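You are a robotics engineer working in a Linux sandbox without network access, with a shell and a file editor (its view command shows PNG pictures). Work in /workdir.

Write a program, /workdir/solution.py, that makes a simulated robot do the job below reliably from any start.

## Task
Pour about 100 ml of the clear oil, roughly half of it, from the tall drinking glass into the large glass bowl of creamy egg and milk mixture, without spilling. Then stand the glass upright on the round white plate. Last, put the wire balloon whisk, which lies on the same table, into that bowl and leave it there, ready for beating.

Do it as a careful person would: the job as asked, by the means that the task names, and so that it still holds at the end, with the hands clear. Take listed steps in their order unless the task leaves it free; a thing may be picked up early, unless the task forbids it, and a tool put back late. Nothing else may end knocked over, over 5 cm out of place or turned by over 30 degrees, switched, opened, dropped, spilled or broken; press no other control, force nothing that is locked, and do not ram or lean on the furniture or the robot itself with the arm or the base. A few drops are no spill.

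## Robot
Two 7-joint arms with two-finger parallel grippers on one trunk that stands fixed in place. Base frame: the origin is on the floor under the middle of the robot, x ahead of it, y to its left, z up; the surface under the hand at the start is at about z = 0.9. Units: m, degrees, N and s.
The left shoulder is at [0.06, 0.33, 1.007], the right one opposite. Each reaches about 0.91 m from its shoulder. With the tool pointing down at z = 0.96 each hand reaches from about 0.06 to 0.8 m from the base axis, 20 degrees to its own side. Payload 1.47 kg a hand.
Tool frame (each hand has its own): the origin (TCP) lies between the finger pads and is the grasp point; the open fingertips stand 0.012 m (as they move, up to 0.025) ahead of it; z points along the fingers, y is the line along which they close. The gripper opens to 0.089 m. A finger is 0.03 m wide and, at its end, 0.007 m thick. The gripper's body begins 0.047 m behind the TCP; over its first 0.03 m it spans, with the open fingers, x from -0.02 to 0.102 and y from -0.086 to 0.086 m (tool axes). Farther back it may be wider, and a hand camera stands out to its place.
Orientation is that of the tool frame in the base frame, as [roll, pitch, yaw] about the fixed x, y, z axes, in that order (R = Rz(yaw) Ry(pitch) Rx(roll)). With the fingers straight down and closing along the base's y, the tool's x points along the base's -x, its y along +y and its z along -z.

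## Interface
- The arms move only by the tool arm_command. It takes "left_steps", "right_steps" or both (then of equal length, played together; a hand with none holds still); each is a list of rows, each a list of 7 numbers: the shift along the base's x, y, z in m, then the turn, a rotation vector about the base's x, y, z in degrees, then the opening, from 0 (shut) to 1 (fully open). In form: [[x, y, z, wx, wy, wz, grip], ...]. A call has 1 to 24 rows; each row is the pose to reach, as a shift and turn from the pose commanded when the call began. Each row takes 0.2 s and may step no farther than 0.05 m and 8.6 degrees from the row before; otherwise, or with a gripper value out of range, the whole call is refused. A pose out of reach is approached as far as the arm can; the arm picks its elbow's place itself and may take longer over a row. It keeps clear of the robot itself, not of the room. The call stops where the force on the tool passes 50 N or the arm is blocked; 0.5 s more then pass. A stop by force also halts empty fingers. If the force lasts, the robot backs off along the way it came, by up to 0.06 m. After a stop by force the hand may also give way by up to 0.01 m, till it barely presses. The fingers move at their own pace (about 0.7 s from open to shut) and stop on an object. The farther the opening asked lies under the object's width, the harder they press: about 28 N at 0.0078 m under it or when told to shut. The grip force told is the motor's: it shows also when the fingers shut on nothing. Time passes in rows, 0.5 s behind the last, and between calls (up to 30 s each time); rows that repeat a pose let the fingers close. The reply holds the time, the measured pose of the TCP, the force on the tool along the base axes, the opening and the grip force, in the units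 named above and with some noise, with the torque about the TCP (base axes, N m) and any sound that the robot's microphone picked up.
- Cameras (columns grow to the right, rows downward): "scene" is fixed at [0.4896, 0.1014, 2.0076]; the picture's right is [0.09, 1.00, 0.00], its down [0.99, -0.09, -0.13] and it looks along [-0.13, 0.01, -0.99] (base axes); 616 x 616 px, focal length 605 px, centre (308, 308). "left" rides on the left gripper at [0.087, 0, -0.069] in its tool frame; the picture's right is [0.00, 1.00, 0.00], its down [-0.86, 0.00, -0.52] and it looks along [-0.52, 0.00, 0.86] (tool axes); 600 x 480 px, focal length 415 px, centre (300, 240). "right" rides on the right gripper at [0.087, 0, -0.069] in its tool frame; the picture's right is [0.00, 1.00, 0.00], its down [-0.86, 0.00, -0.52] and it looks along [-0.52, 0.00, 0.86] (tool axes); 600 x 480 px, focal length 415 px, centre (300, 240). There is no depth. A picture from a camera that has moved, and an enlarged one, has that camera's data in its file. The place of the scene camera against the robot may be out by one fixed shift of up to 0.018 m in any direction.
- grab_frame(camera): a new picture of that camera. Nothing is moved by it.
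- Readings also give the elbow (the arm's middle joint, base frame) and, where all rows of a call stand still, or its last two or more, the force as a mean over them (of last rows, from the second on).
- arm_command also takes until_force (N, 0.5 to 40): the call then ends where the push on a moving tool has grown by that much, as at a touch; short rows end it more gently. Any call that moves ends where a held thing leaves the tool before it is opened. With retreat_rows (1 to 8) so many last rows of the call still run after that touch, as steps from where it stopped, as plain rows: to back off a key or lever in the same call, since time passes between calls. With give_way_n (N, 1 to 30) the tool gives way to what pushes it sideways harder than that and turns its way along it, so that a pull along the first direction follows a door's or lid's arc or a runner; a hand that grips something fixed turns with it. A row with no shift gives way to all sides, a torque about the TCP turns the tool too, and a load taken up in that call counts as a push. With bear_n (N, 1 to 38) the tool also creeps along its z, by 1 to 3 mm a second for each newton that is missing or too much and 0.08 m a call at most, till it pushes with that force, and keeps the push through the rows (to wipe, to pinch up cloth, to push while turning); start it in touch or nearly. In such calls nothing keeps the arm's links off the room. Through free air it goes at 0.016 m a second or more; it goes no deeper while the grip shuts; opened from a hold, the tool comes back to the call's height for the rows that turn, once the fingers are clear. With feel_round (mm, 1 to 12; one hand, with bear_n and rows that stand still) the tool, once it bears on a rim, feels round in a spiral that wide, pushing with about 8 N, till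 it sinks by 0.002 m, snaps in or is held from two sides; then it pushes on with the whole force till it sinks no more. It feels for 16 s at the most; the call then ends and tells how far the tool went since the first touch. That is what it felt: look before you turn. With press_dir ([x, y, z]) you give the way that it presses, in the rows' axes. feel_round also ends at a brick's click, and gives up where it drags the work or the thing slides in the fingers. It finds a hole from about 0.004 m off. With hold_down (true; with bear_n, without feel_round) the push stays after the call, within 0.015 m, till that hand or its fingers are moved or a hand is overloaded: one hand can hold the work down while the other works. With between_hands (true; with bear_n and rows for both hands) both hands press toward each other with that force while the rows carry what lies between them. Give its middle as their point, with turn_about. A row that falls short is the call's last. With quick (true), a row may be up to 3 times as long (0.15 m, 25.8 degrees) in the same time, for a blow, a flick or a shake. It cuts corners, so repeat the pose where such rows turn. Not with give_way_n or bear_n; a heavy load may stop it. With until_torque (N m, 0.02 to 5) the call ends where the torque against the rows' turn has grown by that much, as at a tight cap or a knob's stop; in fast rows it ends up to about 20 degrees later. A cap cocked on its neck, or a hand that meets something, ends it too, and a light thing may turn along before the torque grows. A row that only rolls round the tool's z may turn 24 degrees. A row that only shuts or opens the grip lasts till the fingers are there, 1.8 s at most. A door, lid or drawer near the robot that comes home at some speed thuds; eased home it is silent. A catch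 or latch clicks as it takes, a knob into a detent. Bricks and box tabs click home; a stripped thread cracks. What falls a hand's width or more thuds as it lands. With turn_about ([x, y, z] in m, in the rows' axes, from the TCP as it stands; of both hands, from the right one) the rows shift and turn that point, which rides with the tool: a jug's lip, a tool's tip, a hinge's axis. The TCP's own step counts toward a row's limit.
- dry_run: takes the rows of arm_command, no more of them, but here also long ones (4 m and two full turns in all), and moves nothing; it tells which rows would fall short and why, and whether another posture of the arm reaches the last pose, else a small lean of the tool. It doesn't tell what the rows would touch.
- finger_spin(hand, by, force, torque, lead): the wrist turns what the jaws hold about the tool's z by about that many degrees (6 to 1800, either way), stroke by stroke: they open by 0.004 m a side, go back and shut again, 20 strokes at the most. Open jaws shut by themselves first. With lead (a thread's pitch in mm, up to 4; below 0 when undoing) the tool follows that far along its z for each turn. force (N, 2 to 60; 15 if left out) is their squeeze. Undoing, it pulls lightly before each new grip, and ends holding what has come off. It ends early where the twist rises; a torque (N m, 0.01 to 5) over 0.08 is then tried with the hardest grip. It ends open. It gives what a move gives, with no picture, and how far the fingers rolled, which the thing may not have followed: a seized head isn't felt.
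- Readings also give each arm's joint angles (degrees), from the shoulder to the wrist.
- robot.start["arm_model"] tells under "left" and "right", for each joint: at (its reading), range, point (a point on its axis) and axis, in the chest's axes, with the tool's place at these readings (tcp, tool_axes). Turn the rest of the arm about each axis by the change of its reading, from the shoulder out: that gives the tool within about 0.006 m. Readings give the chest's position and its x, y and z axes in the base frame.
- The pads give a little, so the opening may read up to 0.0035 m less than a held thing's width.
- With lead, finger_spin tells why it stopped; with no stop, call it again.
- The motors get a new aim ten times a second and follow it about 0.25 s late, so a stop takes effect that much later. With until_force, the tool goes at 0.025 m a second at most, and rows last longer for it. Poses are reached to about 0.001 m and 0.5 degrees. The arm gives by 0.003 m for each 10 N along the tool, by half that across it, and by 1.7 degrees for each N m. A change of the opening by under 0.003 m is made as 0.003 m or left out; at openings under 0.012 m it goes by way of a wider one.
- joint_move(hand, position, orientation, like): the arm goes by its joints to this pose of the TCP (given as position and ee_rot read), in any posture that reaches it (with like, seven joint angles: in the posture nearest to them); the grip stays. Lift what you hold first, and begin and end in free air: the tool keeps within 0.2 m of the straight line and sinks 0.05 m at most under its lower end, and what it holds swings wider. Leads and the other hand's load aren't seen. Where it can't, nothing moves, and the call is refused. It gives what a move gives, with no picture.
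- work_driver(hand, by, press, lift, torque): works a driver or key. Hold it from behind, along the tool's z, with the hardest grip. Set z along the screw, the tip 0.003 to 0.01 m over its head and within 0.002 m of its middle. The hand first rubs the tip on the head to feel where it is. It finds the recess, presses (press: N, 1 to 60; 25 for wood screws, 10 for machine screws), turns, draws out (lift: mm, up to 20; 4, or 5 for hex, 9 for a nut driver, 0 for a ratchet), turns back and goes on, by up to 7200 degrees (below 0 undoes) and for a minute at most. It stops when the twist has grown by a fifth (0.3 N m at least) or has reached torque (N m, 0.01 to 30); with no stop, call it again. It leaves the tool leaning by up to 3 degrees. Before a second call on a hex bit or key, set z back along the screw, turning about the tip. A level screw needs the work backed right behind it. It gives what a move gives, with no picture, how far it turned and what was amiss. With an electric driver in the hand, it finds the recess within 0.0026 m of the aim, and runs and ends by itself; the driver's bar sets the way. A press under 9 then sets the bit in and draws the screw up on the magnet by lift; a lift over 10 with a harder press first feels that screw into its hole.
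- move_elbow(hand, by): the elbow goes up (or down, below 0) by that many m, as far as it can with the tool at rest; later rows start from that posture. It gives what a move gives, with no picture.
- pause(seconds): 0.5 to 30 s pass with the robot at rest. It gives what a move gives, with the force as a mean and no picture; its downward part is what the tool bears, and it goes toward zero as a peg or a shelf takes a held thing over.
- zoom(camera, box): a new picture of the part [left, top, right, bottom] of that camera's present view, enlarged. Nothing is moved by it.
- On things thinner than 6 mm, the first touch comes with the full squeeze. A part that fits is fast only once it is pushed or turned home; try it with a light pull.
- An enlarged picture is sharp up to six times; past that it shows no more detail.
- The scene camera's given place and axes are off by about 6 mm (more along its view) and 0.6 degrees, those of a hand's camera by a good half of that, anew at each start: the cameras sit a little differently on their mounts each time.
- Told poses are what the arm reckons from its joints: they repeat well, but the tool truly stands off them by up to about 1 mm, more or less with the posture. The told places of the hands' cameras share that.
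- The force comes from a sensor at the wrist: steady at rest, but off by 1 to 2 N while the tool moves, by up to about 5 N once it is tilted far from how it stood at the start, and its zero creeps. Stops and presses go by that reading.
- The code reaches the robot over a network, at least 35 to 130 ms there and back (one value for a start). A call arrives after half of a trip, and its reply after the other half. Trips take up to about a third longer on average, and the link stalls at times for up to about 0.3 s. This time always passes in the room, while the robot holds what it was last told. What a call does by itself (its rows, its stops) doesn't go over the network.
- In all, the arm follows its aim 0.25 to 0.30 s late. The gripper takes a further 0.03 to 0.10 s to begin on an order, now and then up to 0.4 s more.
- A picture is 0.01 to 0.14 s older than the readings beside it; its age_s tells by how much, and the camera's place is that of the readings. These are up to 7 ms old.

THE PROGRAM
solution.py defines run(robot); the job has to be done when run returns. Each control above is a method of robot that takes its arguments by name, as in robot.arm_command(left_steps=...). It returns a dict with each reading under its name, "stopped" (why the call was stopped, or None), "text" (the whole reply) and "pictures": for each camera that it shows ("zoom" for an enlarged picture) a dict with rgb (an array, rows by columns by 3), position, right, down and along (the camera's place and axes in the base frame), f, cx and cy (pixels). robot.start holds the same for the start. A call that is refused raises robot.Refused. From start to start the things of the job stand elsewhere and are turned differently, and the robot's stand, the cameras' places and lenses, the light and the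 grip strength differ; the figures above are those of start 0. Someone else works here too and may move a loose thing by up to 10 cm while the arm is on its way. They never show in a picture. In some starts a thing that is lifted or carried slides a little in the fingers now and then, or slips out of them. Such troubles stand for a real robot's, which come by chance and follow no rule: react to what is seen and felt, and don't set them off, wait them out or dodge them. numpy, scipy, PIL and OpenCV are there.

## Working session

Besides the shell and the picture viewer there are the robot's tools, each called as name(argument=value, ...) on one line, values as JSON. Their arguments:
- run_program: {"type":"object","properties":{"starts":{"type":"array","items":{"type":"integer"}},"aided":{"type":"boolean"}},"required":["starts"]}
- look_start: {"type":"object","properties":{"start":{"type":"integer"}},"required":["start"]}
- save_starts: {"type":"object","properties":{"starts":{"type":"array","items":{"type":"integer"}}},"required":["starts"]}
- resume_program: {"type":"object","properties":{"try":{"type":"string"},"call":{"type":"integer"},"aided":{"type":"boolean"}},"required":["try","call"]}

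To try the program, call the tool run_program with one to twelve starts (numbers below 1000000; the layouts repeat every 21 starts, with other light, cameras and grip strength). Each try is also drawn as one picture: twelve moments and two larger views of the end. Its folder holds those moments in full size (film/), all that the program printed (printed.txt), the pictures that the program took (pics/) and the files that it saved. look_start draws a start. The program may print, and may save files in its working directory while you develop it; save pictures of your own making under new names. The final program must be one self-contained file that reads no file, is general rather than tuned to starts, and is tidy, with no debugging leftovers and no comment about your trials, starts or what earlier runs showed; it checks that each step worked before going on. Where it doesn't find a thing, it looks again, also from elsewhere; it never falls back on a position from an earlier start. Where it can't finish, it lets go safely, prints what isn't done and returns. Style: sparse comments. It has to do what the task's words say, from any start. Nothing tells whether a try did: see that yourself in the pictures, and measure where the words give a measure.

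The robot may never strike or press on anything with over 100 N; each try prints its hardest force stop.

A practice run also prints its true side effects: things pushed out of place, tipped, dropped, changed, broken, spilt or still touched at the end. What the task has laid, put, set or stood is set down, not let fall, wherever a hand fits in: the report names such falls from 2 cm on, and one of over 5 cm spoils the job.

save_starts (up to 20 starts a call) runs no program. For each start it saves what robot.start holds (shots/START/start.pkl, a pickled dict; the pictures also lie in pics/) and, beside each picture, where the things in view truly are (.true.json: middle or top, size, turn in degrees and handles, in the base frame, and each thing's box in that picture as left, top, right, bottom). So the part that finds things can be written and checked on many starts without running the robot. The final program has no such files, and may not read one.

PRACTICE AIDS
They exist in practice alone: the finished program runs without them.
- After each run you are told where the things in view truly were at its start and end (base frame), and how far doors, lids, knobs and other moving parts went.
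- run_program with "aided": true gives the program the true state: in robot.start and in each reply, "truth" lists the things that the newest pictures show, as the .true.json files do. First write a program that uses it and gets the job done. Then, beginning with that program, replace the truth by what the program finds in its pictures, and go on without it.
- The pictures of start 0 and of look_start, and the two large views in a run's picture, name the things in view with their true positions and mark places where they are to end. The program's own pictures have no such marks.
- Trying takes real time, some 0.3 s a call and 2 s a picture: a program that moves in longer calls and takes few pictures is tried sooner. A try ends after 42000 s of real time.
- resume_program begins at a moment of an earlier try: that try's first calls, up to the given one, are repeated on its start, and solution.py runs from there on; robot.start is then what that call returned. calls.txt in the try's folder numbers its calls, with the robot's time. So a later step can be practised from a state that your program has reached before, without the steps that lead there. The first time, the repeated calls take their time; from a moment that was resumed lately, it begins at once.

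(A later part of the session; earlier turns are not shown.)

```bash
cd /workdir; ls; ls dev; cat dev/p1_head.py; cat dev/p2_vision.py
```

```text
dev
pics
runs
shots
solution.py
start0
base.py
e1.py
e2.py
e3.py
e4.py
kin.py
lib.py
mont.py
p1_head.py
p2_vision.py
"""Pour 100 ml of oil into the egg bowl, stand the glass on the plate, leave the whisk in the bowl."""
import cv2
import numpy as np
from scipy.optimize import least_squares
from scipy.spatial.transform import Rotation

UP = np.array([0.0, 0.0, 1.0])
TABLE = 0.9
NEAR_EDGE = 0.22
JAW = 0.0887
OTHER = {"left": "right", "right": "left"}

# Radius and height of each round thing's rim.
RIMS = {"glass": (0.040, 0.108), "bowl": (0.111, 0.101), "plate": (0.099, 0.019)}
GLASS_HEIGHT = 0.108

# The whisk's radius along its axis, from the handle's end to the tip, and how it lies on a table.
WHISK_ALONG = np.array([-0.140, -0.050, -0.025, -0.015, 0.030, 0.070, 0.095, 0.115, 0.130, 0.138])
WHISK_RADIUS = np.array([0.0105, 0.0105, 0.008, 0.006, 0.019, 0.029, 0.032, 0.028, 0.017, 0.0])
WHISK_HEIGHT, WHISK_SLOPE = 0.022, 5.0


def unit(v):
    v = np.asarray(v, float)
    return v / np.maximum(np.linalg.norm(v, axis=-1, keepdims=True), 1e-12)


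def turn(axis, degrees):
    return Rotation.from_rotvec(unit(axis) * np.radians(degrees)).as_matrix()


def heading(degrees):
    return np.array([np.cos(np.radians(degrees)), np.sin(np.radians(degrees)), 0.0])


def bearing(v):
    return np.degrees(np.arctan2(v[1], v[0]))


def spot(xy, height=0.0):
    return np.array([xy[0], xy[1], TABLE + height])


def circle(centre, axis, radius, count=120):
    a = unit(np.cross(axis, [0.0, 1.0, 0.1]))
    t = np.linspace(0, 2 * np.pi, count, endpoint=False)[:, None]
    return centre + radius * (a * np.cos(t) + np.cross(axis, a) * np.sin(t))


# ---------------------------------------------------------------- seeing

class View:
    def __init__(self, picture, mount=(0.0, 0.0, 0.0, 0.0)):
        self.rgb = np.asarray(picture["rgb"], np.float32)
        self.grey = self.rgb.mean(axis=2)
        told = np.column_stack([picture["right"], picture["down"], picture["along"]])
        self.place = picture["position"] + told @ mount[:3]
        self.axes = told @ turn(UP, mount[3])
        self.f = picture["f"]
        self.middle = np.array([picture["cx"], picture["cy"]]) - 0.5

    def project(self, points):
        p = (points - self.place) @ self.axes
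        return self.middle + self.f * p[..., :2] / np.maximum(p[..., 2:], 1e-3)

    def inside(self, pixels, margin=2):
        size = np.array(self.grey.shape[::-1])
        return ((pixels >= margin) & (pixels < size - 1 - margin)).all(axis=-1)

    def pixel_size(self, point):
        return np.linalg.norm(point - self.place) / self.f


def sample(image, pixels):
    pixels = np.clip(pixels, -9999, 9999).astype(np.float32)
    return cv2.remap(image, pixels[..., 0], pixels[..., 1], cv2.INTER_LINEAR, borderMode=cv2.BORDER_REPLICATE)


def blur(image, sigma):
    return cv2.GaussianBlur(image, (0, 0), sigma)


def correlate(image, kernel):
    return cv2.filter2D(image, -1, kernel.astype(np.float32), borderType=cv2.BORDER_CONSTANT)


class TopView:
    """A picture redrawn as seen from above on one level; rows run along x, columns along y.

    even and odd hold the direction of its edges (or thin lines) with the angle doubled, so that light
    and dark ones count alike; busy tells, from 0 to 1, how strongly neighbouring ones agree.
    """

    def __init__(self, view, centre, half, finest, slope=(0.0, 0.0), lines=False):
        self.step = max(finest, 0.7 * view.pixel_size(centre))
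        ticks = np.arange(-int(half / self.step), int(half / self.step) + 1) * self.step
        self.xy = np.stack(np.meshgrid(ticks + centre[0], ticks + centre[1], indexing="ij"), axis=-1)
        pixels = view.project(np.dstack([self.xy, centre[2] + (self.xy - centre[:2]) @ slope]))
        self.valid = view.inside(pixels, 4).astype(np.float32)
        self.rgb = sample(blur(view.rgb, max(0.6, 0.6 * self.step / view.pixel_size(centre))), pixels)
        self.grey = self.rgb.mean(axis=2)
        if lines:
            xx, yy, xy = (cv2.Sobel(blur(self.grey, 0.7), -1, *order) / 4 for order in ((0, 2), (2, 0), (1, 1)))
            field = (xx - yy + 2j * xy) * np.sign(xx + yy)
            field *= np.abs(field)
        else:
            field = ((cv2.Scharr(self.grey, -1, 0, 1) + 1j * cv2.Scharr(self.grey, -1, 1, 0)) / 32) ** 2
        grain = max(0.25, np.median(np.abs(field)[self.valid > 0])) if self.valid.any() else 1.0
        field *= self.valid / (np.abs(field) + 9 * grain)
        self.even, self.odd = field.real.astype(np.float32), field.imag.astype(np.float32)
        self.busy = np.hypot(blur(self.even, 2.5), blur(self.odd, 2.5))

    def pool(self, step):
        size = tuple(int(n * self.step / max(step, self.step)) for n in self.grey.shape)
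        self.step *= self.grey.shape[0] / size[0]
        for name in ("xy", "valid", "rgb", "grey", "even", "odd", "busy"):
            setattr(self, name, cv2.resize(getattr(self, name), size, interpolation=cv2.INTER_AREA))
        return self

    def offsets(self, reach):
        ticks = np.arange(-int(reach / self.step) - 1, int(reach / self.step) + 2) * self.step
        return np.meshgrid(ticks, ticks, indexing="ij")

    def mean(self, image, weight):
        return correlate(image * self.valid, weight) / np.maximum(correlate(self.valid, weight), 1e-3)

    def edges(self, weight, normal):
        """How well the edges under weight lie across the angles normal."""
        weight = weight / weight.sum()
        return correlate(self.even, weight * np.cos(2 * normal)) + correlate(self.odd, weight * np.sin(2 * normal))

    def ring(self, radius, width):
        x, y = self.offsets(radius + 3 * width + 3 * self.step)
        return self.edges(np.exp(-0.5 * ((np.hypot(x, y) - radius) / max(width, self.step)) ** 2), np.arctan2(y, x))

    def between(self, image, inner, outer):
        r = np.hypot(*self.offsets(outer))
        return self.mean(image, ((r >= inner) & (r <= outer)).astype(float))

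    def chroma(self):
        return (self.rgb[..., 0] - self.rgb[..., 2]) / (self.rgb[..., 0] + self.rgb[..., 2] + 20)

    def peaks(self, score, count, apart):
        score, found = score.copy(), []
        for _ in range(count):
            at = np.unravel_index(score.argmax(), score.shape)
            found.append((float(score[at]), self.xy[at]))
            score[np.linalg.norm(self.xy - self.xy[at], axis=-1) < apart] = -1
        return found


def ramp(value, low, high):
    return np.clip((value - low) / (high - low), 0, 1)


def find_round(view, name, around, reach, count=1):
    """The best places of a round thing within reach of a point, as (score, xy)."""
    radius, height = RIMS[name]
    top = TopView(view, spot(around, height), reach + radius + 0.02, 0.0007 if name == "glass" else 0.0015)
    if name == "glass":
        score = top.ring(radius, 0.001)
    elif name == "bowl":
        score = top.ring(radius, 0.002)
        score *= 0.3 + 0.7 * ramp(top.between(top.chroma(), 0, radius), 0.06, 0.11)
    else:
        score = top.ring(radius, 0.0015)
        inner, outer = top.between(top.grey, 0.8 * radius, 0.95 * radius), top.between(top.grey, 1.04 * radius, 1.12 * radius)
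        score *= ramp(inner / (outer + 1), 1.05, 1.25)
        score *= 1 - 0.8 * ramp(top.between(top.busy, 0, 0.9 * radius), 0.13, 0.26)
    score[(np.linalg.norm(top.xy - around[:2], axis=-1) > reach) | (top.xy[..., 0] < NEAR_EDGE)] = -1
    return top.peaks(score, count, radius)


def whisk_score(top, yaw):
    x, y = top.offsets(0.165)
    c, s, _ = heading(yaw)
    along, side = c * x + s * y, c * y - s * x
    radius = np.interp(along, WHISK_ALONG, WHISK_RADIUS)
    widening = (np.interp(along + 0.005, WHISK_ALONG, WHISK_RADIUS) - np.interp(along - 0.005, WHISK_ALONG, WHISK_RADIUS)) / 0.01
    normal = np.radians(yaw + 90) + np.arctan(widening * side / np.maximum(radius, 0.005))
    gap = np.abs(side) - radius
    handle = (along > -0.138) & (along < -0.02) & (gap < 0.001)
    wires = (along > -0.01) & (along < 0.12) & (gap < 0.001)
    around = (np.abs(along) < 0.13) & (gap > 0.005) & (gap < 0.025)
    beyond = (np.abs(np.abs(along) - 0.152) < 0.009) & (np.abs(side) < 0.015)
    grip, left, right, past = (np.maximum(top.edges(part * 1.0, normal), 0) for part in
                               (handle, wires & (side > 0.003), wires & (side < -0.003), beyond))
    score = grip ** 0.3 * (left * right) ** 0.35 - 0.8 * past - correlate(top.busy, 0.7 * around / around.sum())
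    return score * (1 - ramp(correlate(top.chroma(), handle / handle.sum()), 0.12, 0.2))


def find_whisk(view, around, reach):
    """The best place of the lying whisk within reach of a point, as (score, xy of its middle, yaw toward the tip)."""
    def best(centre, reach, step, yaws, slope):
        top = TopView(view, spot(centre, WHISK_HEIGHT), reach + 0.17, 0.0008, slope, lines=True).pool(step)
        near = (np.linalg.norm(top.xy - centre[:2], axis=-1) <= reach) & (top.xy[..., 0] > NEAR_EDGE)
        scores = np.array([np.where(near, whisk_score(top, yaw), -1) for yaw in yaws])
        k, *at = np.unravel_index(scores.argmax(), scores.shape)
        return float(scores.max()), top.xy[tuple(at)], yaws[k]

    _, xy, yaw = best(around, reach, 0.005, np.arange(0, 360, 8), np.zeros(2))
    return best(xy, 0.025, 0.0015, yaw + np.arange(-6, 6.1, 1.5), np.tan(np.radians(WHISK_SLOPE)) * heading(yaw)[:2])


def across(view, points, ahead, aside):
    """An outline in the picture: its pixels, its normals (toward aside) and how far aside lies along them."""
    pixels = view.project(points)
    normal = unit(view.project(points + 1e-4 * unit(ahead)) - pixels)[:, ::-1] * [1, -1]
    width = ((view.project(points + aside) - pixels) * normal).sum(axis=1, keepdims=True)
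    return pixels, normal * np.where(width < 0, -1, 1), np.abs(width)


def snap(view, model, start, spread, reaches, respond):
    """Fit the outline model(x) to the picture's edges. Gives x and the share of the outline that fits."""
    image = blur(view.grey, 0.8)
    x = np.array(start, float)
    for reach in reaches:
        pixels, normal, width = across(view, *model(x))
        steps = np.arange(-reach, reach + 0.1, 0.5)

        def slope(offset):
            at = pixels[:, None] + normal[:, None] * (steps + offset)[..., None]
            return sample(image, at + normal[:, None] / 2) - sample(image, at - normal[:, None] / 2)

        def misses(x):
            return ((view.project(model(x)[0]) - target) * normal).sum(axis=1)[used]

        strength = respond(slope, width)
        target = pixels + normal * steps[strength.argmax(axis=1), None]
        shown = view.inside(pixels)
        used = shown & (strength.max(axis=1) > 2.5)
        x = least_squares(lambda x: np.r_[misses(x), (x - start) / spread], x, x_scale=spread,
                          loss="cauchy", f_scale=max(1.0, reach / 6)).x
    return x, (np.abs(misses(x)) < 1.5).sum() / max(shown.sum(), len(shown) / 3)


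def finger_outline():
    """Straight edges of the open fingers in the tool frame: points, directions and outward sides."""
    edges = [((0.016, 0.0475, 0.0098), (0.016, 0.0505, 0.0098), (0, 0, 1)),
             ((0.011, 0.0444, 0.0108), (-0.010, 0.0444, 0.0108), (0, 0, 1)),
             ((-0.0143, 0.0444, 0.006), (-0.0143, 0.0444, -0.008), (0, -1, 0)),
             ((0.016, 0.0514, 0.009), (0.016, 0.0514, -0.001), (0, 1, 0))]
    parts = (np.vstack([np.linspace(a, b, 12) for a, b, _ in edges]),
             np.repeat([np.subtract(b, a) for a, b, _ in edges], 12, axis=0),
             np.repeat([side for _, _, side in edges], 12, axis=0) * 1e-4)
    return [np.vstack([p, p * [1, -1, 1]]) for p in parts]


def camera_mount(view, tcp, axes):
    """A hand camera's shift and roll off its told pose, judged by the open fingers, and the share that fits."""
    points, ahead, aside = (p @ axes.T for p in finger_outline())
    seen = (tcp + points - view.place) @ view.axes

    def model(x):
        return view.place + (seen - x[:3]) @ turn(UP, x[3]) @ view.axes.T, ahead, aside

    return snap(view, model, np.zeros(4), np.array([0.003, 0.003, 0.004, 0.6]), (36, 24, 12, 6, 3),
                lambda slope, width: slope(0))


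def fit_rim(view, centre, axis, lean):
    """The glass's rim near a guess: its centre, its axis (free by about lean degrees) and the share that fits."""
    a = unit(np.cross(axis, [0.0, 1.0, 0.1]))
    b = np.cross(axis, a)
    spokes = circle(0, axis, 1)

    def leaning(x):
        return Rotation.from_rotvec(np.radians(x[3] * a + x[4] * b)).as_matrix()

    def model(x):
        out = spokes @ leaning(x).T
        return centre + x[:3] + RIMS["glass"][0] * out, np.cross(leaning(x) @ axis, out), 0.001 * out

    def band(slope, width):
        return 2 * np.sqrt(np.abs(slope(-width) * slope(width))) + 0.3 * (slope(width) - slope(-width))

    x, share = snap(view, model, np.zeros(5), np.array([0.01, 0.01, 0.01, lean, lean]), (40, 24, 12, 6, 3), band)
    return centre + x[:3], leaning(x) @ axis, share
```

```bash
cd /workdir; cat dev/kin.py; cat dev/base.py; cat dev/lib.py; cat dev/mont.py; cat /tmp/t.py; ls -d */ ; ls runs 2>/dev/null
```

```text
import numpy as np, pickle
from scipy.spatial.transform import Rotation as Rot
S=pickle.load(open('/workdir/shots/0/start.pkl','rb'))
class Arm:
    def __init__(s,hand,start=S):
        m=start['arm_model'][hand]
        s.q0=np.array(m['at']); s.rng=np.array(m['range']); s.P=np.array(m['point']); s.A=np.array(m['axis'])
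        s.A/=np.linalg.norm(s.A,axis=1)[:,None]
        s.tcp=np.array(m['tcp']); s.R0=np.array(m['tool_axes']).T; s.c=np.array(start['chest position'])
    def fk(s,q):
        R=np.eye(3); t=np.zeros(3); P=[];A=[]
        for i in range(7):
            P.append(R@s.P[i]+t); A.append(R@s.A[i])
            Ri=Rot.from_rotvec(s.A[i]*np.radians(q[i]-s.q0[i])).as_matrix()
            t=t+R@(s.P[i]-Ri@s.P[i]); R=R@Ri
        return R@s.tcp+t+s.c, R@s.R0, np.array(P)+s.c, np.array(A)
    def ik(s,p,R,q,qref=None,it=100):
        q=np.array(q,float)
        for _ in range(it):
            pp,RR,P,A=s.fk(q)
            e=np.r_[p-pp,0.3*Rot.from_matrix(R@RR.T).as_rotvec()]
            J=np.vstack([np.cross(A,pp-P).T,0.3*A.T])
            Ji=J.T@np.linalg.inv(J@J.T+1e-4*np.eye(6))
            dq=Ji@e
            if qref is not None: dq+=(np.eye(7)-Ji@J)@np.radians(qref-q)*0.2
            n=np.abs(dq).max()
            if n>0.2: dq*=0.2/n
            q=np.clip(q+np.degrees(dq),s.rng[:,0]+2,s.rng[:,1]-2)
            if n<1e-4: break
        return q,np.linalg.norm(e)
def side(psi,phi):
    a,b=np.radians([psi,phi])
    z=np.array([np.cos(a)*np.cos(b),np.sin(a)*np.cos(b),-np.sin(b)]); x=np.array([np.cos(a)*np.sin(b),np.sin(a)*np.sin(b),np.cos(b)])
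    return np.c_[x,np.cross(z,x),z]
if __name__=='__main__':
    np.set_printoptions(precision=3,suppress=True,linewidth=160)
    a=Arm('right')
    print(a.fk(np.zeros(7)))
    q0=a.q0.copy(); q0[6]+=180
    for nm,p in [('g',(0.5,-0.07,0.965)),('g',(0.7,-0.07,0.965)),('g',(0.55,-0.22,0.965)),('p',(0.38,-0.21,0.975)),('p',(0.43,-0.36,0.975))]:
      for phi in (20,35):
        for psi in (0,30,60,90):
            q=q0.copy()
            for t in np.linspace(0,1,8):
                q,e=a.ik(a.tcp+a.c+(np.array(p)-a.tcp-a.c)*t,side(psi*t,90+(phi-90)*t),q)
            pp,RR,P,A=a.fk(q)
            print(nm,p,phi,psi,q.round(0),round(e,4),'elbow',P[3],'wrist',P[5])
import numpy as np
from scipy.spatial.transform import Rotation as Rot
np.set_printoptions(precision=4,suppress=True,linewidth=160)
def side(psi,phi):
    a,b=np.radians([psi,phi])
    z=np.array([np.cos(a)*np.cos(b),np.sin(a)*np.cos(b),-np.sin(b)]); x=np.array([np.cos(a)*np.sin(b),np.sin(a)*np.sin(b),np.cos(b)])
    return np.c_[x,np.cross(z,x),z]
def rv(axis,deg):
    a=np.array(axis,float); return Rot.from_rotvec(a/np.linalg.norm(a)*np.radians(deg)).as_matrix()
def proj(c,P):
    d=np.asarray(P,float)-c['position']; z=d@c['along']
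    return np.stack([c['cx']+c['f']*(d@c['right'])/z,c['cy']+c['f']*(d@c['down'])/z],-1)
class B:
    def __init__(s,robot):
        s.r=robot; s.s=dict(robot.start); s.g={h:min(1,s.s[h+'_opening']/0.0887) for h in ('left','right')}
    def up(s,r):
        s.s.update(r); return r
    def pose(s,h):
        return np.array(s.s[h+'_position']),Rot.from_euler('xyz',s.s[h+'_ee_rot'],degrees=True).as_matrix()
    def go(s,h,p=None,R=None,g=None,v=0.04,w=7,hold=0,**k):
        p0,R0=s.pose(h); p=p0 if p is None else np.array(p,float); R=R0 if R is None else R
        if g is not None: s.g[h]=g
        d=p-p0; a=np.degrees(Rot.from_matrix(R@R0.T).as_rotvec())
        n=int(max(1,np.ceil(np.linalg.norm(d)/v),np.ceil(np.linalg.norm(a)/w)))
        ts=list(np.arange(1,n+1)/n)+[1]*hold; t0=0
        while ts:
            c,ts=ts[:24],ts[24:]
            r=s.up(s.r.arm_command(**{h+'_steps':[[*(d*(t-t0)).tolist(),*(a*(t-t0)).tolist(),s.g[h]] for t in c]},**k)); t0=c[-1]
            if r['stopped']: print('STOP',r['stopped']); break
        s.show(h); return r
    def jm(s,h,p,R,like=None):
        k={} if like is None else {'like':[float(x) for x in like]}
        r=s.up(s.r.joint_move(hand=h,position=[float(x) for x in p],orientation=Rot.from_matrix(R).as_euler('xyz',degrees=True).tolist(),**k)); s.show(h); return r
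    def show(s,h):
        print(s.s['time'],h,*[s.s.get(h+'_'+k) for k in ('position','ee_rot','joint angles','ft_force','moment','opening','grasp_force')])
    def zoom(s,cam,P,half):
        c=s.r.grab_frame(camera=cam)['pictures'][cam] if cam!='scene' or 'sc' not in s.__dict__ else s.sc
        if cam=='scene': s.sc=c
        u=proj(c,P); k=c['f']*half/((np.array(P)-c['position'])@c['along'])
        H,W=c['rgb'].shape[:2]
        return s.r.zoom(camera=cam,box=[int(max(0,u[0]-k)),int(max(0,u[1]-k)),int(min(W,u[0]+k)),int(min(H,u[1]+k))])['pictures']['zoom']
    def weigh(s,h,t=2):
        r=s.up(s.r.pause(seconds=t)); print('W',r['time'],r[h+'_mean force'],r[h+'_moment'],r[h+'_opening']); return np.array(r[h+'_mean force'])
def truth(r):
    return {t['name']:t for t in r['truth']}
exec(open('/workdir/dev/p1_head.py').read()+open('/workdir/dev/p2_vision.py').read())
import pickle,json,time,glob
np.set_printoptions(precision=4,suppress=True,linewidth=170)
N={'glass':'drinking glass','bowl':'large glass mixing bowl','plate':'side plate','whisk':'balloon whisk'}
def pic(f):
    d={k:(np.array(v) if isinstance(v,list) else v) for k,v in json.load(open(f.replace('.png','.json'))).items()}
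    d['rgb']=cv2.imread(f)[...,::-1].copy(); return d
def start(i):
    s=pickle.load(open(f'/workdir/shots/{i}/start.pkl','rb'))
    return s,{t['name']:t for t in json.load(open(f'/workdir/shots/{i}/pics/000_scene.true.json'))['things']}
def mount(s,h):
    R=Rotation.from_euler('xyz',s[h+'_ee_rot'],degrees=True).as_matrix()
    return camera_mount(View(s['pictures'][h]),np.array(s[h+'_position']),R)
import sys
from PIL import Image, ImageDraw
cols=int(sys.argv[1]); fs=sys.argv[2:]
sc=1.0
if fs[0].startswith('x'): sc=float(fs[0][1:]); fs=fs[1:]
ims=[Image.open(f).convert('RGB') for f in fs]
ims=[i.resize((int(i.width*sc),int(i.height*sc)),Image.LANCZOS) for i in ims]
w=max(i.width for i in ims); h=max(i.height for i in ims)
m=Image.new('RGB',(w*cols,h*((len(ims)+cols-1)//cols)))
for k,i in enumerate(ims):
    ImageDraw.Draw(i).text((3,3),'/'.join(fs[k].split('/')[-3:]),fill=(255,0,0)); m.paste(i,(w*(k%cols),h*(k//cols)))
m.save('/tmp/a.png')
exec(open('dev/lib.py').read())
import sys
for i in range(int(sys.argv[1]),40,2):
    s,T=start(i); t=time.time()
    v=View(s['pictures']['scene']); w=np.array(T[N['whisk']]['centre'])[:2]
    b=find_round(v,'bowl',np.array([.6,0]),0.7)[0][1]-T[N['bowl']]['centre'][:2]
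    p=find_round(v,'plate',np.array([.6,0]),0.7,2)
    f=find_whisk(v,np.array([.6,0]),0.7); t=time.time()-t
    g=find_whisk(v,np.array([.6,-.4]),0.5)
    h=find_whisk(View(s['pictures']['left'],mount(s,'left')[0]),w,0.15)
    print(i,round(f[0],2),((f[1]-w-b)*1000).round(),f[2],'other',round(g[0],2),'hand',round(h[0],2),((h[1]-w)*1000).round(),h[2],'plate',round(p[0][0],2),((p[0][1]-b-T[N['plate']]['centre'][:2])*1000).round(),round(p[1][0],2),round(t,1))
dev/
pics/
runs/
shots/
start0/
003_start0
004_start0
005_start0
006_start0
007_start0
```

View /workdir/start0/pics/000_scene.png

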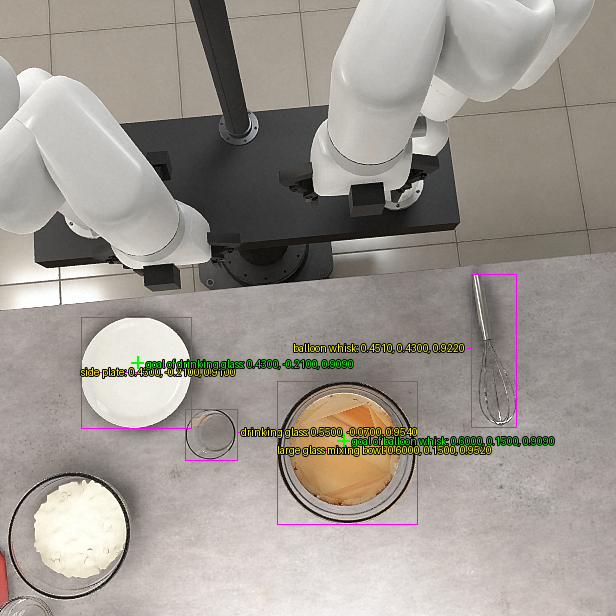

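```bash
cd /workdir; cat dev/e2.py; cat dev/e3.py; cat dev/e4.py; ls runs/005_start0 runs/005_start0/pics runs/006_start0 runs/006_start0/pics; cat runs/005_start0/printed.txt | cut -c1-220 | head -120
```

```text
def run(robot):
    b=B(robot); T=truth(robot.start)
    G=np.array(T['drinking glass']['centre']); Bw=np.array(T['large glass mixing bowl']['centre']); Pl=np.array(T['side plate']['centre'])
    b.go('left',[0.35,0.45,1.25])
    R=side(60,15); g=np.array([G[0],G[1],0.965]); h=np.array([*R[:2,2],0]); h/=np.linalg.norm(h)
    b.jm('right',g-h*0.12+[0,0,0.15],R,like=[-4,-11,6,148,104,59,-136])
    robot.grab_frame(camera='right')
    b.go('right',g-h*0.12,R,hold=1)
    robot.grab_frame(camera='right')
    b.go('right',g-h*0.07,R,hold=1)
    robot.grab_frame(camera='right')
    g=g-h*0.004
    b.go('right',g,R,v=0.015,hold=1)
    robot.grab_frame(camera='right')
    b.weigh('right')
    b.go('right',g=0.5,hold=0)
    b.weigh('right')
    robot.grab_frame(camera='right')
    b.zoom('scene',G,0.12)
    b.go('right',g+[0,0,0.03],R,v=0.01,hold=1)
    b.weigh('right')
    b.go('right',g+[0,0,0.14],R,v=0.02,hold=1)
    b.weigh('right')
    robot.grab_frame(camera='right')
    at=R.T@[0,0,1]; ct=R.T@(np.array([G[0],G[1],1.008])-g)
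    def pose(al):
        Ra=R@rv([0,0,1],max(al,0.01)); a=Ra@at; d=-(np.array([0,0,1])-a*a[2]); d/=np.linalg.norm(d)
        lip=Ra@ct+0.041*d
        low=min((Ra@ct-0.108*a+0.034*d)[2],(Ra@[0,0.085,-0.07])[2])
        p=np.array([Bw[0],Bw[1],0])-lip-R[:,1]*0.015; p[2]=1.003+0.02-low
        return p,Ra@np.eye(3),np.degrees(np.arccos(a[2]))
    p,Ra,_=pose(0); b.go('right',[p[0],p[1],g[2]+0.14],R,v=0.02,hold=1)
    als=[0,20,35,45,50,55,58,61,64,67,70,73]
    for al in als+als[::-1][1:]:
        p,Ra,th=pose(al); b.go('right',p,Ra,v=0.01,w=1.5,hold=1)
        print('alpha',al,'theta',th); b.weigh('right',1.5); b.weigh('right',1.5)
        if al in (45,64,73): robot.grab_frame(camera='right'); b.zoom('scene',Bw+[0,0,0.1],0.16)
    R2=side(80,15); off=R2@ct
    p=np.array([Pl[0]-off[0],Pl[1]-off[1],g[2]+0.14]); b.go('right',p,R2,v=0.025,hold=1)
    robot.grab_frame(camera='right'); b.weigh('right')
    p[2]=g[2]+0.03; b.go('right',p,R2,v=0.02,hold=1)
    robot.grab_frame(camera='right')
    p[2]=g[2]-0.005; print(b.go('right',p,R2,v=0.002,until_force=3)['text'])
    b.weigh('right')
    b.go('right',g=1); b.weigh('right')
    p,_=b.pose('right'); b.go('right',p-0.08*np.array([*R2[:2,2],0]),v=0.015)
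    robot.grab_frame(camera='right')
    p,_=b.pose('right'); b.go('right',p+[0,0,0.15])
def run(robot):
    b=B(robot); b.g['right']=0.5
    def cyc(d,n,name):
        out=[]
        for i in range(n):
            r=robot.arm_command(right_steps=[list(d)+[0.5]]+[[0]*6+[0.5]]*5)
            m=r['right_mean force']
            r=robot.pause(seconds=0.6)
            out.append(m+r['right_mean force'])
        out=np.array(out); print(name,r['time'],'mean',out.mean(0),'sd',out.std(0)); print(out[:,5])
    cyc([0,0,0.002,0,0,0],12,'z2')
    cyc([0,0,0.01,0,0,0],12,'z10')
    cyc([0,0,-0.01,0,0,0],12,'z-10')
    cyc([0.01,0,0,0,0,0],12,'x10')
    cyc([0,0,0,0,0,3],12,'yaw3')
    cyc([0,0,0,0,0,0],12,'none')
def down(psi,pitch):
    return rv([0,0,1],psi+1e-6)@rv([0,1,0],-pitch+1e-6)@np.diag([-1.,1,-1])
def run(robot):
    b=B(robot); T=truth(robot.start)
    W=np.array(T['balloon whisk']['centre']); Bw=np.array(T['large glass mixing bowl']['centre'])
    b.jm('right',Bw+[-0.05,-0.22,0.08],side(80,5),like=[-4,-11,6,148,104,59,-136])
    b.go('left',[W[0]-0.02,W[1],1.12],down(0,0),hold=1)
    robot.grab_frame(camera='left'); b.zoom('left',W,0.16)
    g=np.array([W[0]-0.1405+0.04,W[1],0.93]); R=down(0,15)
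    b.go('left',g+[0,0,0.08],R,hold=1,g=0.7)
    robot.grab_frame(camera='left')
    b.go('left',g+[0,0,0.02],R,v=0.02)
    print(b.go('left',g,R,v=0.005,until_force=4)['stopped'])
    robot.grab_frame(camera='left'); b.weigh('left')
    b.go('left',g=0); b.weigh('left')
    robot.grab_frame(camera='left')
    b.go('left',g+[0,0,0.16],R,v=0.02,hold=1); b.weigh('left')
    robot.grab_frame(camera='left')
    ax=R.T@[np.cos(np.radians(5)),0,np.sin(np.radians(5))]
    ball=R.T@(W+np.array([0.10,0,0.009])-g)
    R2=down(0,15-5-30)
    c=np.array([Bw[0]+0.015,Bw[1],1.06])
    b.go('left',c-R2@ball,R2,v=0.03,w=4,hold=1); b.weigh('left')
    robot.grab_frame(camera='left'); robot.grab_frame(camera='right')
    c[2]=0.97; b.go('left',c-R2@ball,R2,v=0.01,hold=1); b.weigh('left')
    robot.grab_frame(camera='right')
    c[2]=0.92; b.go('left',c-R2@ball,R2,v=0.002,until_force=2); b.weigh('left')
    p,Rr=b.pose('left'); print('ball',p+Rr@ball-Bw*[1,1,0])
    robot.grab_frame(camera='left'); print(truth(robot.grab_frame(camera='right'))['balloon whisk'])
    b.go('left',g=0.5); b.weigh('left')
    print(truth(robot.grab_frame(camera='right'))['balloon whisk'])
    b.go('left',p-Rr[:,2]*0.08,v=0.015); b.weigh('left')
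    robot.grab_frame(camera='left'); print(truth(robot.grab_frame(camera='right'))['balloon whisk'])
    b.weigh('left',10); print(truth(robot.grab_frame(camera='right'))['balloon whisk'])
runs/005_start0:
calls.txt
film
film.png
pics
printed.txt
solution.py

runs/005_start0/pics:
000_left.json
000_left.png
000_right.json
000_right.png
000_scene.json
000_scene.png
003_right.json
003_right.png
006_right.json
006_right.png
008_right.json
008_right.png
010_right.json
010_right.png
015_right.json
015_right.png
016_scene.json
016_scene.png
017_zoom.json
017_zoom.png
023_right.json
023_right.png
042_right.json
042_right.png
043_zoom.json
043_zoom.png
064_right.json
064_right.png
065_zoom.json
065_zoom.png
078_right.json
078_right.png
079_zoom.json
079_zoom.png
092_right.json
092_right.png
093_zoom.json
093_zoom.png
112_right.json
112_right.png
113_zoom.json
113_zoom.png
127_right.json
127_right.png
131_right.json
131_right.png
138_right.json
138_right.png

runs/006_start0:
calls.txt
film
film.png
printed.txt
solution.py
2.2 left [0.3501, 0.4503, 1.249] [-179.8, 0.0, 179.9] [66.3, -41.7, -41.0, 86.2, -31.2, 123.4, -165.2] [-0.1, -0.5, 0.2] [0.05, -0.01, 0.01] 0.0887 0.0
4.8 right [0.4898, -0.1744, 1.1148] [-179.8, -75.2, 60.0] [-4.3, -27.0, 1.6, 143.8, 88.7, 60.0, -112.7] [-1.7, -0.2, 0.3] [-0.03, -0.14, -0.18] 0.0887 0.0
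6.5 right [0.4902, -0.1733, 0.965] [-179.8, -75.0, 59.7] [-3.2, -9.7, 0.6, 151.0, 102.4, 61.3, -140.7] [-1.4, -0.5, 0.3] [0.0, -0.12, -0.12] 0.0887 0.0
7.8 right [0.5149, -0.1302, 0.9651] [-179.8, -75.0, 59.7] [0.7, -4.8, 5.0, 145.6, 109.4, 56.5, -141.7] [-1.7, -0.4, 0.2] [0.0, -0.15, -0.18] 0.0887 0.0
9.7 right [0.5481, -0.0742, 0.9653] [-179.9, -74.9, 59.8] [5.0, 2.7, 9.4, 136.7, 116.4, 50.0, -143.0] [-1.8, -0.7, 0.0] [0.03, -0.17, -0.16] 0.0887 0.1
W 12.4 [-1.58, -0.75, -0.01] [0.04, -0.17, -0.15] 0.0887
13.4 right [0.5479, -0.074, 0.9653] [179.7, -75.0, 60.2] [5.0, 2.7, 9.4, 136.7, 116.5, 50.1, -143.3] [-1.8, -0.8, 0.2] [0.01, -0.22, -0.11] 0.0757 27.8
W 16.0 [-1.84, -0.77, 0.16] [-0.01, -0.21, -0.13] 0.0757
17.6 right [0.5479, -0.0736, 0.994] [-179.8, -74.9, 59.7] [5.2, -1.1, 9.6, 136.3, 113.8, 48.4, -137.9] [-1.5, -0.6, -3.9] [0.02, -0.15, -0.12] 0.0757 28.1
W 20.2 [-1.48, -0.36, -3.87] [0.02, -0.16, -0.16] 0.0757
22.2 right [0.5482, -0.0732, 1.1053] [-180.0, -74.9, 59.9] [5.5, -11.9, 9.8, 131.3, 100.9, 44.6, -117.0] [-1.6, -0.4, -4.1] [0.06, -0.16, -0.17] 0.0757 27.8
W 24.8 [-1.38, -0.39, -4.11] [0.05, -0.15, -0.15] 0.0757
29.1 right [0.5494, 0.1741, 1.1059] [-179.9, -74.8, 60.2] [23.9, 15.8, 25.8, 97.9, 120.9, 10.7, -131.0] [-1.6, -0.7, -3.7] [0.01, -0.14, -0.13] 0.0757 28.2
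31.2 right [0.5499, 0.1748, 1.0879] [178.1, -75.0, 61.6] [25.5, 16.8, 23.5, 98.4, 128.3, 12.0, -138.9] [-1.7, -0.5, -3.6] [-0.02, -0.12, -0.16] 0.0757 28.2
alpha 0 theta 0.009659258215969503
W 33.2 [-1.67, -0.54, -3.61] [-0.04, -0.11, -0.16] 0.0757
W 35.3 [-1.66, -0.51, -3.59] [-0.02, -0.12, -0.17] 0.0757
38.9 right [0.5394, 0.1825, 1.0958] [-127.6, -65.1, 5.1] [23.2, 16.7, 27.8, 97.7, 128.9, 10.0, -119.3] [-1.6, -0.6, -4.0] [0.02, -0.17, -0.15] 0.0757 28.1
alpha 20 theta 19.311871610423314
W 41.0 [-1.6, -0.49, -3.86] [0.02, -0.17, -0.17] 0.0757
W 43.1 [-1.59, -0.49, -3.84] [0.02, -0.17, -0.16] 0.0757
45.9 right [0.5368, 0.1879, 1.0955] [-115.0, -52.3, -9.9] [19.9, 18.1, 32.6, 96.1, 132.2, 7.9, -109.1] [-1.5, -0.6, -3.7] [-0.03, -0.16, -0.13] 0.0757 27.5
alpha 35 theta 33.77093497344809
W 48.0 [-1.57, -0.5, -3.78] [-0.06, -0.14, -0.13] 0.0757
W 50.0 [-1.56, -0.51, -3.8] [-0.01, -0.17, -0.14] 0.0757
52.2 right [0.5361, 0.1899, 1.0943] [-110.3, -42.9, -15.8] [18.3, 18.8, 34.5, 95.8, 133.6, 7.8, -101.0] [-1.8, -0.6, -3.9] [-0.01, -0.19, -0.16] 0.0757 27.6
alpha 45 theta 43.387303686765904
W 54.3 [-1.47, -0.48, -3.61] [-0.06, -0.17, -0.17] 0.0757
W 56.4 [-1.45, -0.44, -3.63] [-0.05, -0.16, -0.13] 0.0757
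58.2 right [0.5371, 0.1902, 1.092] [-109.5, -38.7, -17.6] [17.6, 19.4, 35.5, 95.3, 133.7, 7.0, -97.3] [-1.7, -0.4, -4.0] [0.0, -0.19, -0.16] 0.0757 27.7
alpha 50 theta 48.185869461526174
W 60.3 [-1.56, -0.49, -3.86] [0.0, -0.18, -0.13] 0.0757
W 62.4 [-1.55, -0.49, -3.87] [0.0, -0.18, -0.15] 0.0757
64.0 right [0.5379, 0.1905, 1.0895] [-108.0, -33.3, -19.6] [16.3, 20.1, 36.9, 95.2, 133.8, 7.2, -92.5] [-1.2, -0.6, -3.2] [-0.08, -0.12, -0.1] 0.0757 27.8
alpha 55 theta 52.97658152732365
W 66.0 [-1.32, -0.42, -3.2] [-0.07, -0.14, -0.14] 0.0757
W 68.1 [-1.34, -0.43, -3.15] [-0.07, -0.14, -0.13] 0.0757
69.3 right [0.5379, 0.1905, 1.0883] [-107.5, -30.8, -21.0] [16.6, 20.1, 36.5, 95.1, 135.9, 7.1, -91.8] [-1.8, -1.0, -3.5] [-0.01, -0.17, -0.15] 0.0757 27.8
alpha 58 theta 55.846724998972185
W 71.4 [-1.78, -0.73, -3.34] [-0.01, -0.18, -0.17] 0.0757
W 73.5 [-1.77, -0.74, -3.29] [-0.03, -0.16, -0.15] 0.0757
74.7 right [0.5393, 0.1904, 1.0861] [-106.9, -28.0, -21.7] [15.5, 20.6, 37.7, 95.1, 135.3, 7.3, -88.9] [-1.6, -0.5, -3.3] [-0.03, -0.18, -0.15] 0.0757 28.0
alpha 61 theta 58.713294743124486
W 76.8 [-1.58, -0.39, -3.26] [-0.03, -0.18, -0.14] 0.0757
W 78.8 [-1.59, -0.39, -3.22] [-0.04, -0.19, -0.16] 0.0757
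80.3 right [0.5397, 0.191, 1.0848] [-106.6, -25.0, -22.5] [14.8, 21.2, 38.6, 94.8, 135.2, 7.0, -86.3] [-1.4, -0.5, -3.2] [-0.01, -0.17, -0.14] 0.0757 28.3
alpha 64 theta 61.575966608250795
W 82.3 [-1.37, -0.44, -3.15] [-0.01, -0.17, -0.13] 0.0757
W 84.4 [-1.4, -0.42, -3.1] [-0.01, -0.17, -0.15] 0.0757
86.0 right [0.5408, 0.1906, 1.0815] [-106.6, -22.1, -23.9] [15.2, 21.5, 38.2, 94.4, 137.2, 6.4, -85.2] [-1.6, -0.6, -3.1] [0.0, -0.18, -0.13] 0.0757 28.1
alpha 67 theta 64.43438810828347
W 88.1 [-1.75, -0.48, -2.98] [-0.01, -0.18, -0.17] 0.0757
W 90.1 [-1.75, -0.48, -2.93] [0.01, -0.19, -0.15] 0.0757
91.4 right [0.5421, 0.1907, 1.0821] [-105.8, -19.5, -24.7] [14.4, 21.8, 38.9, 94.4, 137.5, 7.0, -83.3] [-1.9, -0.2, -2.8] [-0.04, -0.18, -0.2] 0.0757 27.1
alpha 70 theta 67.28817476173323
W 93.4 [-1.86, -0.34, -2.85] [-0.03, -0.19, -0.21] 0.0757
W 95.5 [-1.89, -0.33, -2.81] [-0.02, -0.19, -0.18] 0.0757
96.9 right [0.5427, 0.1902, 1.083] [-105.9, -16.1, -25.5] [11.3, 23.1, 42.9, 93.5, 137.7, 5.3, -81.6] [-1.9, -0.5, -2.7] [-0.03, -0.18, -0.19] 0.0757 28.0
alpha 73 theta 70.13690590385897
W 99.0 [-1.68, -0.41, -2.49] [-0.05, -0.16, -0.16] 0.0757
W 101.1 [-1.67, -0.41, -2.47] [-0.05, -0.17, -0.19] 0.0757
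102.7 right [0.542, 0.1909, 1.0818] [-105.7, -19.1, -24.5] [12.1, 22.5, 41.6, 94.3, 137.5, 6.7, -84.0] [-1.6, -0.5, -2.0] [-0.09, -0.12, -0.15] 0.0757 28.0
alpha 70 theta 67.28817476173323
W 104.7 [-1.59, -0.68, -2.16] [-0.07, -0.13, -0.14] 0.0757
W 106.9 [-1.59, -0.71, -2.18] [-0.06, -0.13, -0.15] 0.0757
108.3 right [0.5408, 0.1907, 1.0819] [-106.2, -22.5, -23.7] [13.7, 21.9, 39.7, 94.5, 137.9, 6.7, -87.0] [-1.3, -0.2, -2.4] [-0.05, -0.14, -0.13] 0.0757 28.5
alpha 67 theta 64.43438810828347
W 110.4 [-1.4, -0.34, -2.5] [-0.01, -0.17, -0.13] 0.0757
W 112.5 [-1.38, -0.36, -2.48] [-0.04, -0.16, -0.15] 0.0757
113.7 right [0.5398, 0.1907, 1.0843] [-106.3, -24.9, -22.9] [14.3, 21.3, 39.1, 94.7, 137.3, 7.0, -88.5] [-1.6, -0.7, -2.7] [0.0, -0.17, -0.14] 0.0757 27.9
alpha 64 theta 61.575966608250795
W 115.8 [-1.53, -0.79, -2.6] [0.0, -0.18, -0.15] 0.0757
W 117.8 [-1.53, -0.8, -2.6] [0.01, -0.18, -0.14] 0.0757
119.5 right [0.539, 0.1907, 1.0869] [-107.3, -28.0, -22.0] [15.3, 20.9, 38.2, 94.5, 136.5, 6.2, -90.2] [-1.5, -0.5, -2.3] [-0.06, -0.15, -0.14] 0.0757 27.8
alpha 61 theta 58.713294743124486
W 121.5 [-1.46, -0.5, -2.31] [-0.03, -0.16, -0.13] 0.0757
W 123.6 [-1.45, -0.53, -2.33] [-0.07, -0.14, -0.14] 0.0757
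125.0 right [0.538, 0.1905, 1.0882] [-107.5, -30.7, -20.6] [15.2, 20.5, 38.2, 95.1, 134.6, 6.9, -91.1] [-1.4, -0.9, -2.5] [-0.01, -0.16, -0.11] 0.0757 28.1
alpha 58 theta 55.846724998972185
W 127.1 [-1.64, -0.75, -2.61] [-0.01, -0.17, -0.15] 0.0757
W 129.2 [-1.64, -0.76, -2.62] [-0.02, -0.17, -0.17] 0.0757
130.6 right [0.5379, 0.1912, 1.0888] [-108.1, -33.9, -19.8] [16.8, 20.1, 36.4, 95.0, 135.4, 7.1, -94.5] [-1.5, -0.6, -2.5] [-0.02, -0.16, -0.13] 0.0757 28.7
alpha 55 theta 52.97658152732365
W 132.7 [-1.56, -0.5, -2.55] [-0.02, -0.16, -0.15] 0.0757
W 134.8 [-1.56, -0.49, -2.57] [-0.01, -0.17, -0.16] 0.0757
136.4 right [0.5371, 0.19, 1.0924] [-109.1, -38.4, -17.7] [17.3, 19.3, 35.7, 95.5, 133.5, 7.4, -96.7] [-1.5, -0.6, -2.7] [0.01, -0.18, -0.14] 0.0757 28.1
alpha 50 theta 48.185869461526174
W 138.5 [-1.56, -0.59, -2.62] [-0.02, -0.17, -0.16] 0.0757
W 140.5 [-1.55, -0.6, -2.61] [0.0, -0.18, -0.17] 0.0757
142.2 right [0.5366, 0.189, 1.094] [-111.1, -43.0, -15.4] [18.6, 18.8, 34.4, 95.6, 132.5, 6.9, -100.0] [-1.3, -0.4, -2.5] [-0.02, -0.14, -0.13] 0.0757 27.7
alpha 45 theta 43.387303686765904
W 144.2 [-1.43, -0.34, -2.49] [-0.02, -0.15, -0.16] 0.0757
W 146.3 [-1.43, -0.34, -2.49] [-0.01, -0.16, -0.15] 0.0757
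148.7 right [0.5368, 0.1879, 1.096] [-114.9, -52.0, -10.0] [20.8, 17.9, 31.5, 96.2, 131.3, 8.0, -107.5] [-1.7, -0.7, -2.5] [-0.01, -0.16, -0.15] 0.0757 27.8
alpha 35 theta 33.77093497344809
W 150.8 [-1.76, -0.68, -2.6] [0.04, -0.19, -0.16] 0.0757
W 152.8 [-1.77, -0.68, -2.61] [0.02, -0.19, -0.18] 0.0757
155.8 right [0.5401, 0.1827, 1.0959] [-128.5, -65.2, 5.8] [23.2, 16.8, 27.9, 97.4, 128.6, 9.5, -119.3] [-1.4, -0.6, -2.6] [0.01, -0.14, -0.12] 0.0757 27.6
alpha 20 theta 19.311871610423314
W 157.9 [-1.64, -0.67, -2.65] [0.01, -0.14, -0.12] 0.0757
W 160.0 [-1.66, -0.67, -2.63] [0.0, -0.15, -0.13] 0.0757
163.6 right [0.5492, 0.1743, 1.0875] [179.6, -75.2, 60.6] [25.7, 16.6, 23.0, 98.9, 127.1, 12.8, -137.4] [-1.7, -0.7, -2.1] [-0.04, -0.1, -0.15] 0.0757 27.9
alpha 0 theta 0.009659258215969503
W 165.7 [-1.53, -0.59, -2.21] [-0.04, -0.09, -0.12] 0.0757
W 167.9 [-1.52, -0.6, -2.22] [-0.02, -0.1, -0.14] 0.0757
172.2 right [0.4293, -0.2138, 1.1053] [179.5, -74.9, 80.3] [-5.7, -22.0, -12.2, 139.8, 69.4, 86.7, -118.4] [-1.3, -0.2, -2.6] [-0.01, -0.11, -0.18] 0.0757 28.0
W 174.8 [-1.34, -0.16, -2.44] [-0.02, -0.1, -0.17] 0.0757
176.8 right [0.4293, -0.2141, 0.9948] [-179.1, -74.9, 79.5] [-4.8, -10.0, -13.6, 145.8, 71.7, 83.3, -135.7] [-1.3, -0.7, -2.4] [-0.02, -0.09, -0.16] 0.0757 28.1
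STOP stopped in row 15 (right hand): the force on the tool changed by as much as was asked; the commanded pose now lies on the row's line, as far along as the tool got
180.5 right [0.4292, -0.2142, 0.9712] [179.7, -75.1, 80.5] [-4.6, -6.6, -13.8, 146.5, 73.0, 82.8, -140.1] [-1.3, -0.3, -0.1] [-0.06, -0.15, -0.16] 0.0757 27.5
time: 180.5
left_position: [0.35, 0.4505, 1.2501]
left_ee_rot: [-179.9, 0.1, -180.0]
left_ft_force: [-0.2, -0.3, 0.1]
left_moment: [0.07, -0.03, 0.0]
left_opening: 0.0887
left_grasp_force: 0.0
left_joint angles: [66.2, -41.5, -40.9, 86.1, -31.2, 123.4, -165.3]
left_elbow: [0.0249, 0.494, 1.2531]
right_position: [0.4292, -0.2142, 0.9712]ls: cannot access 'runs/006_start0/pics': No such file or directory
```

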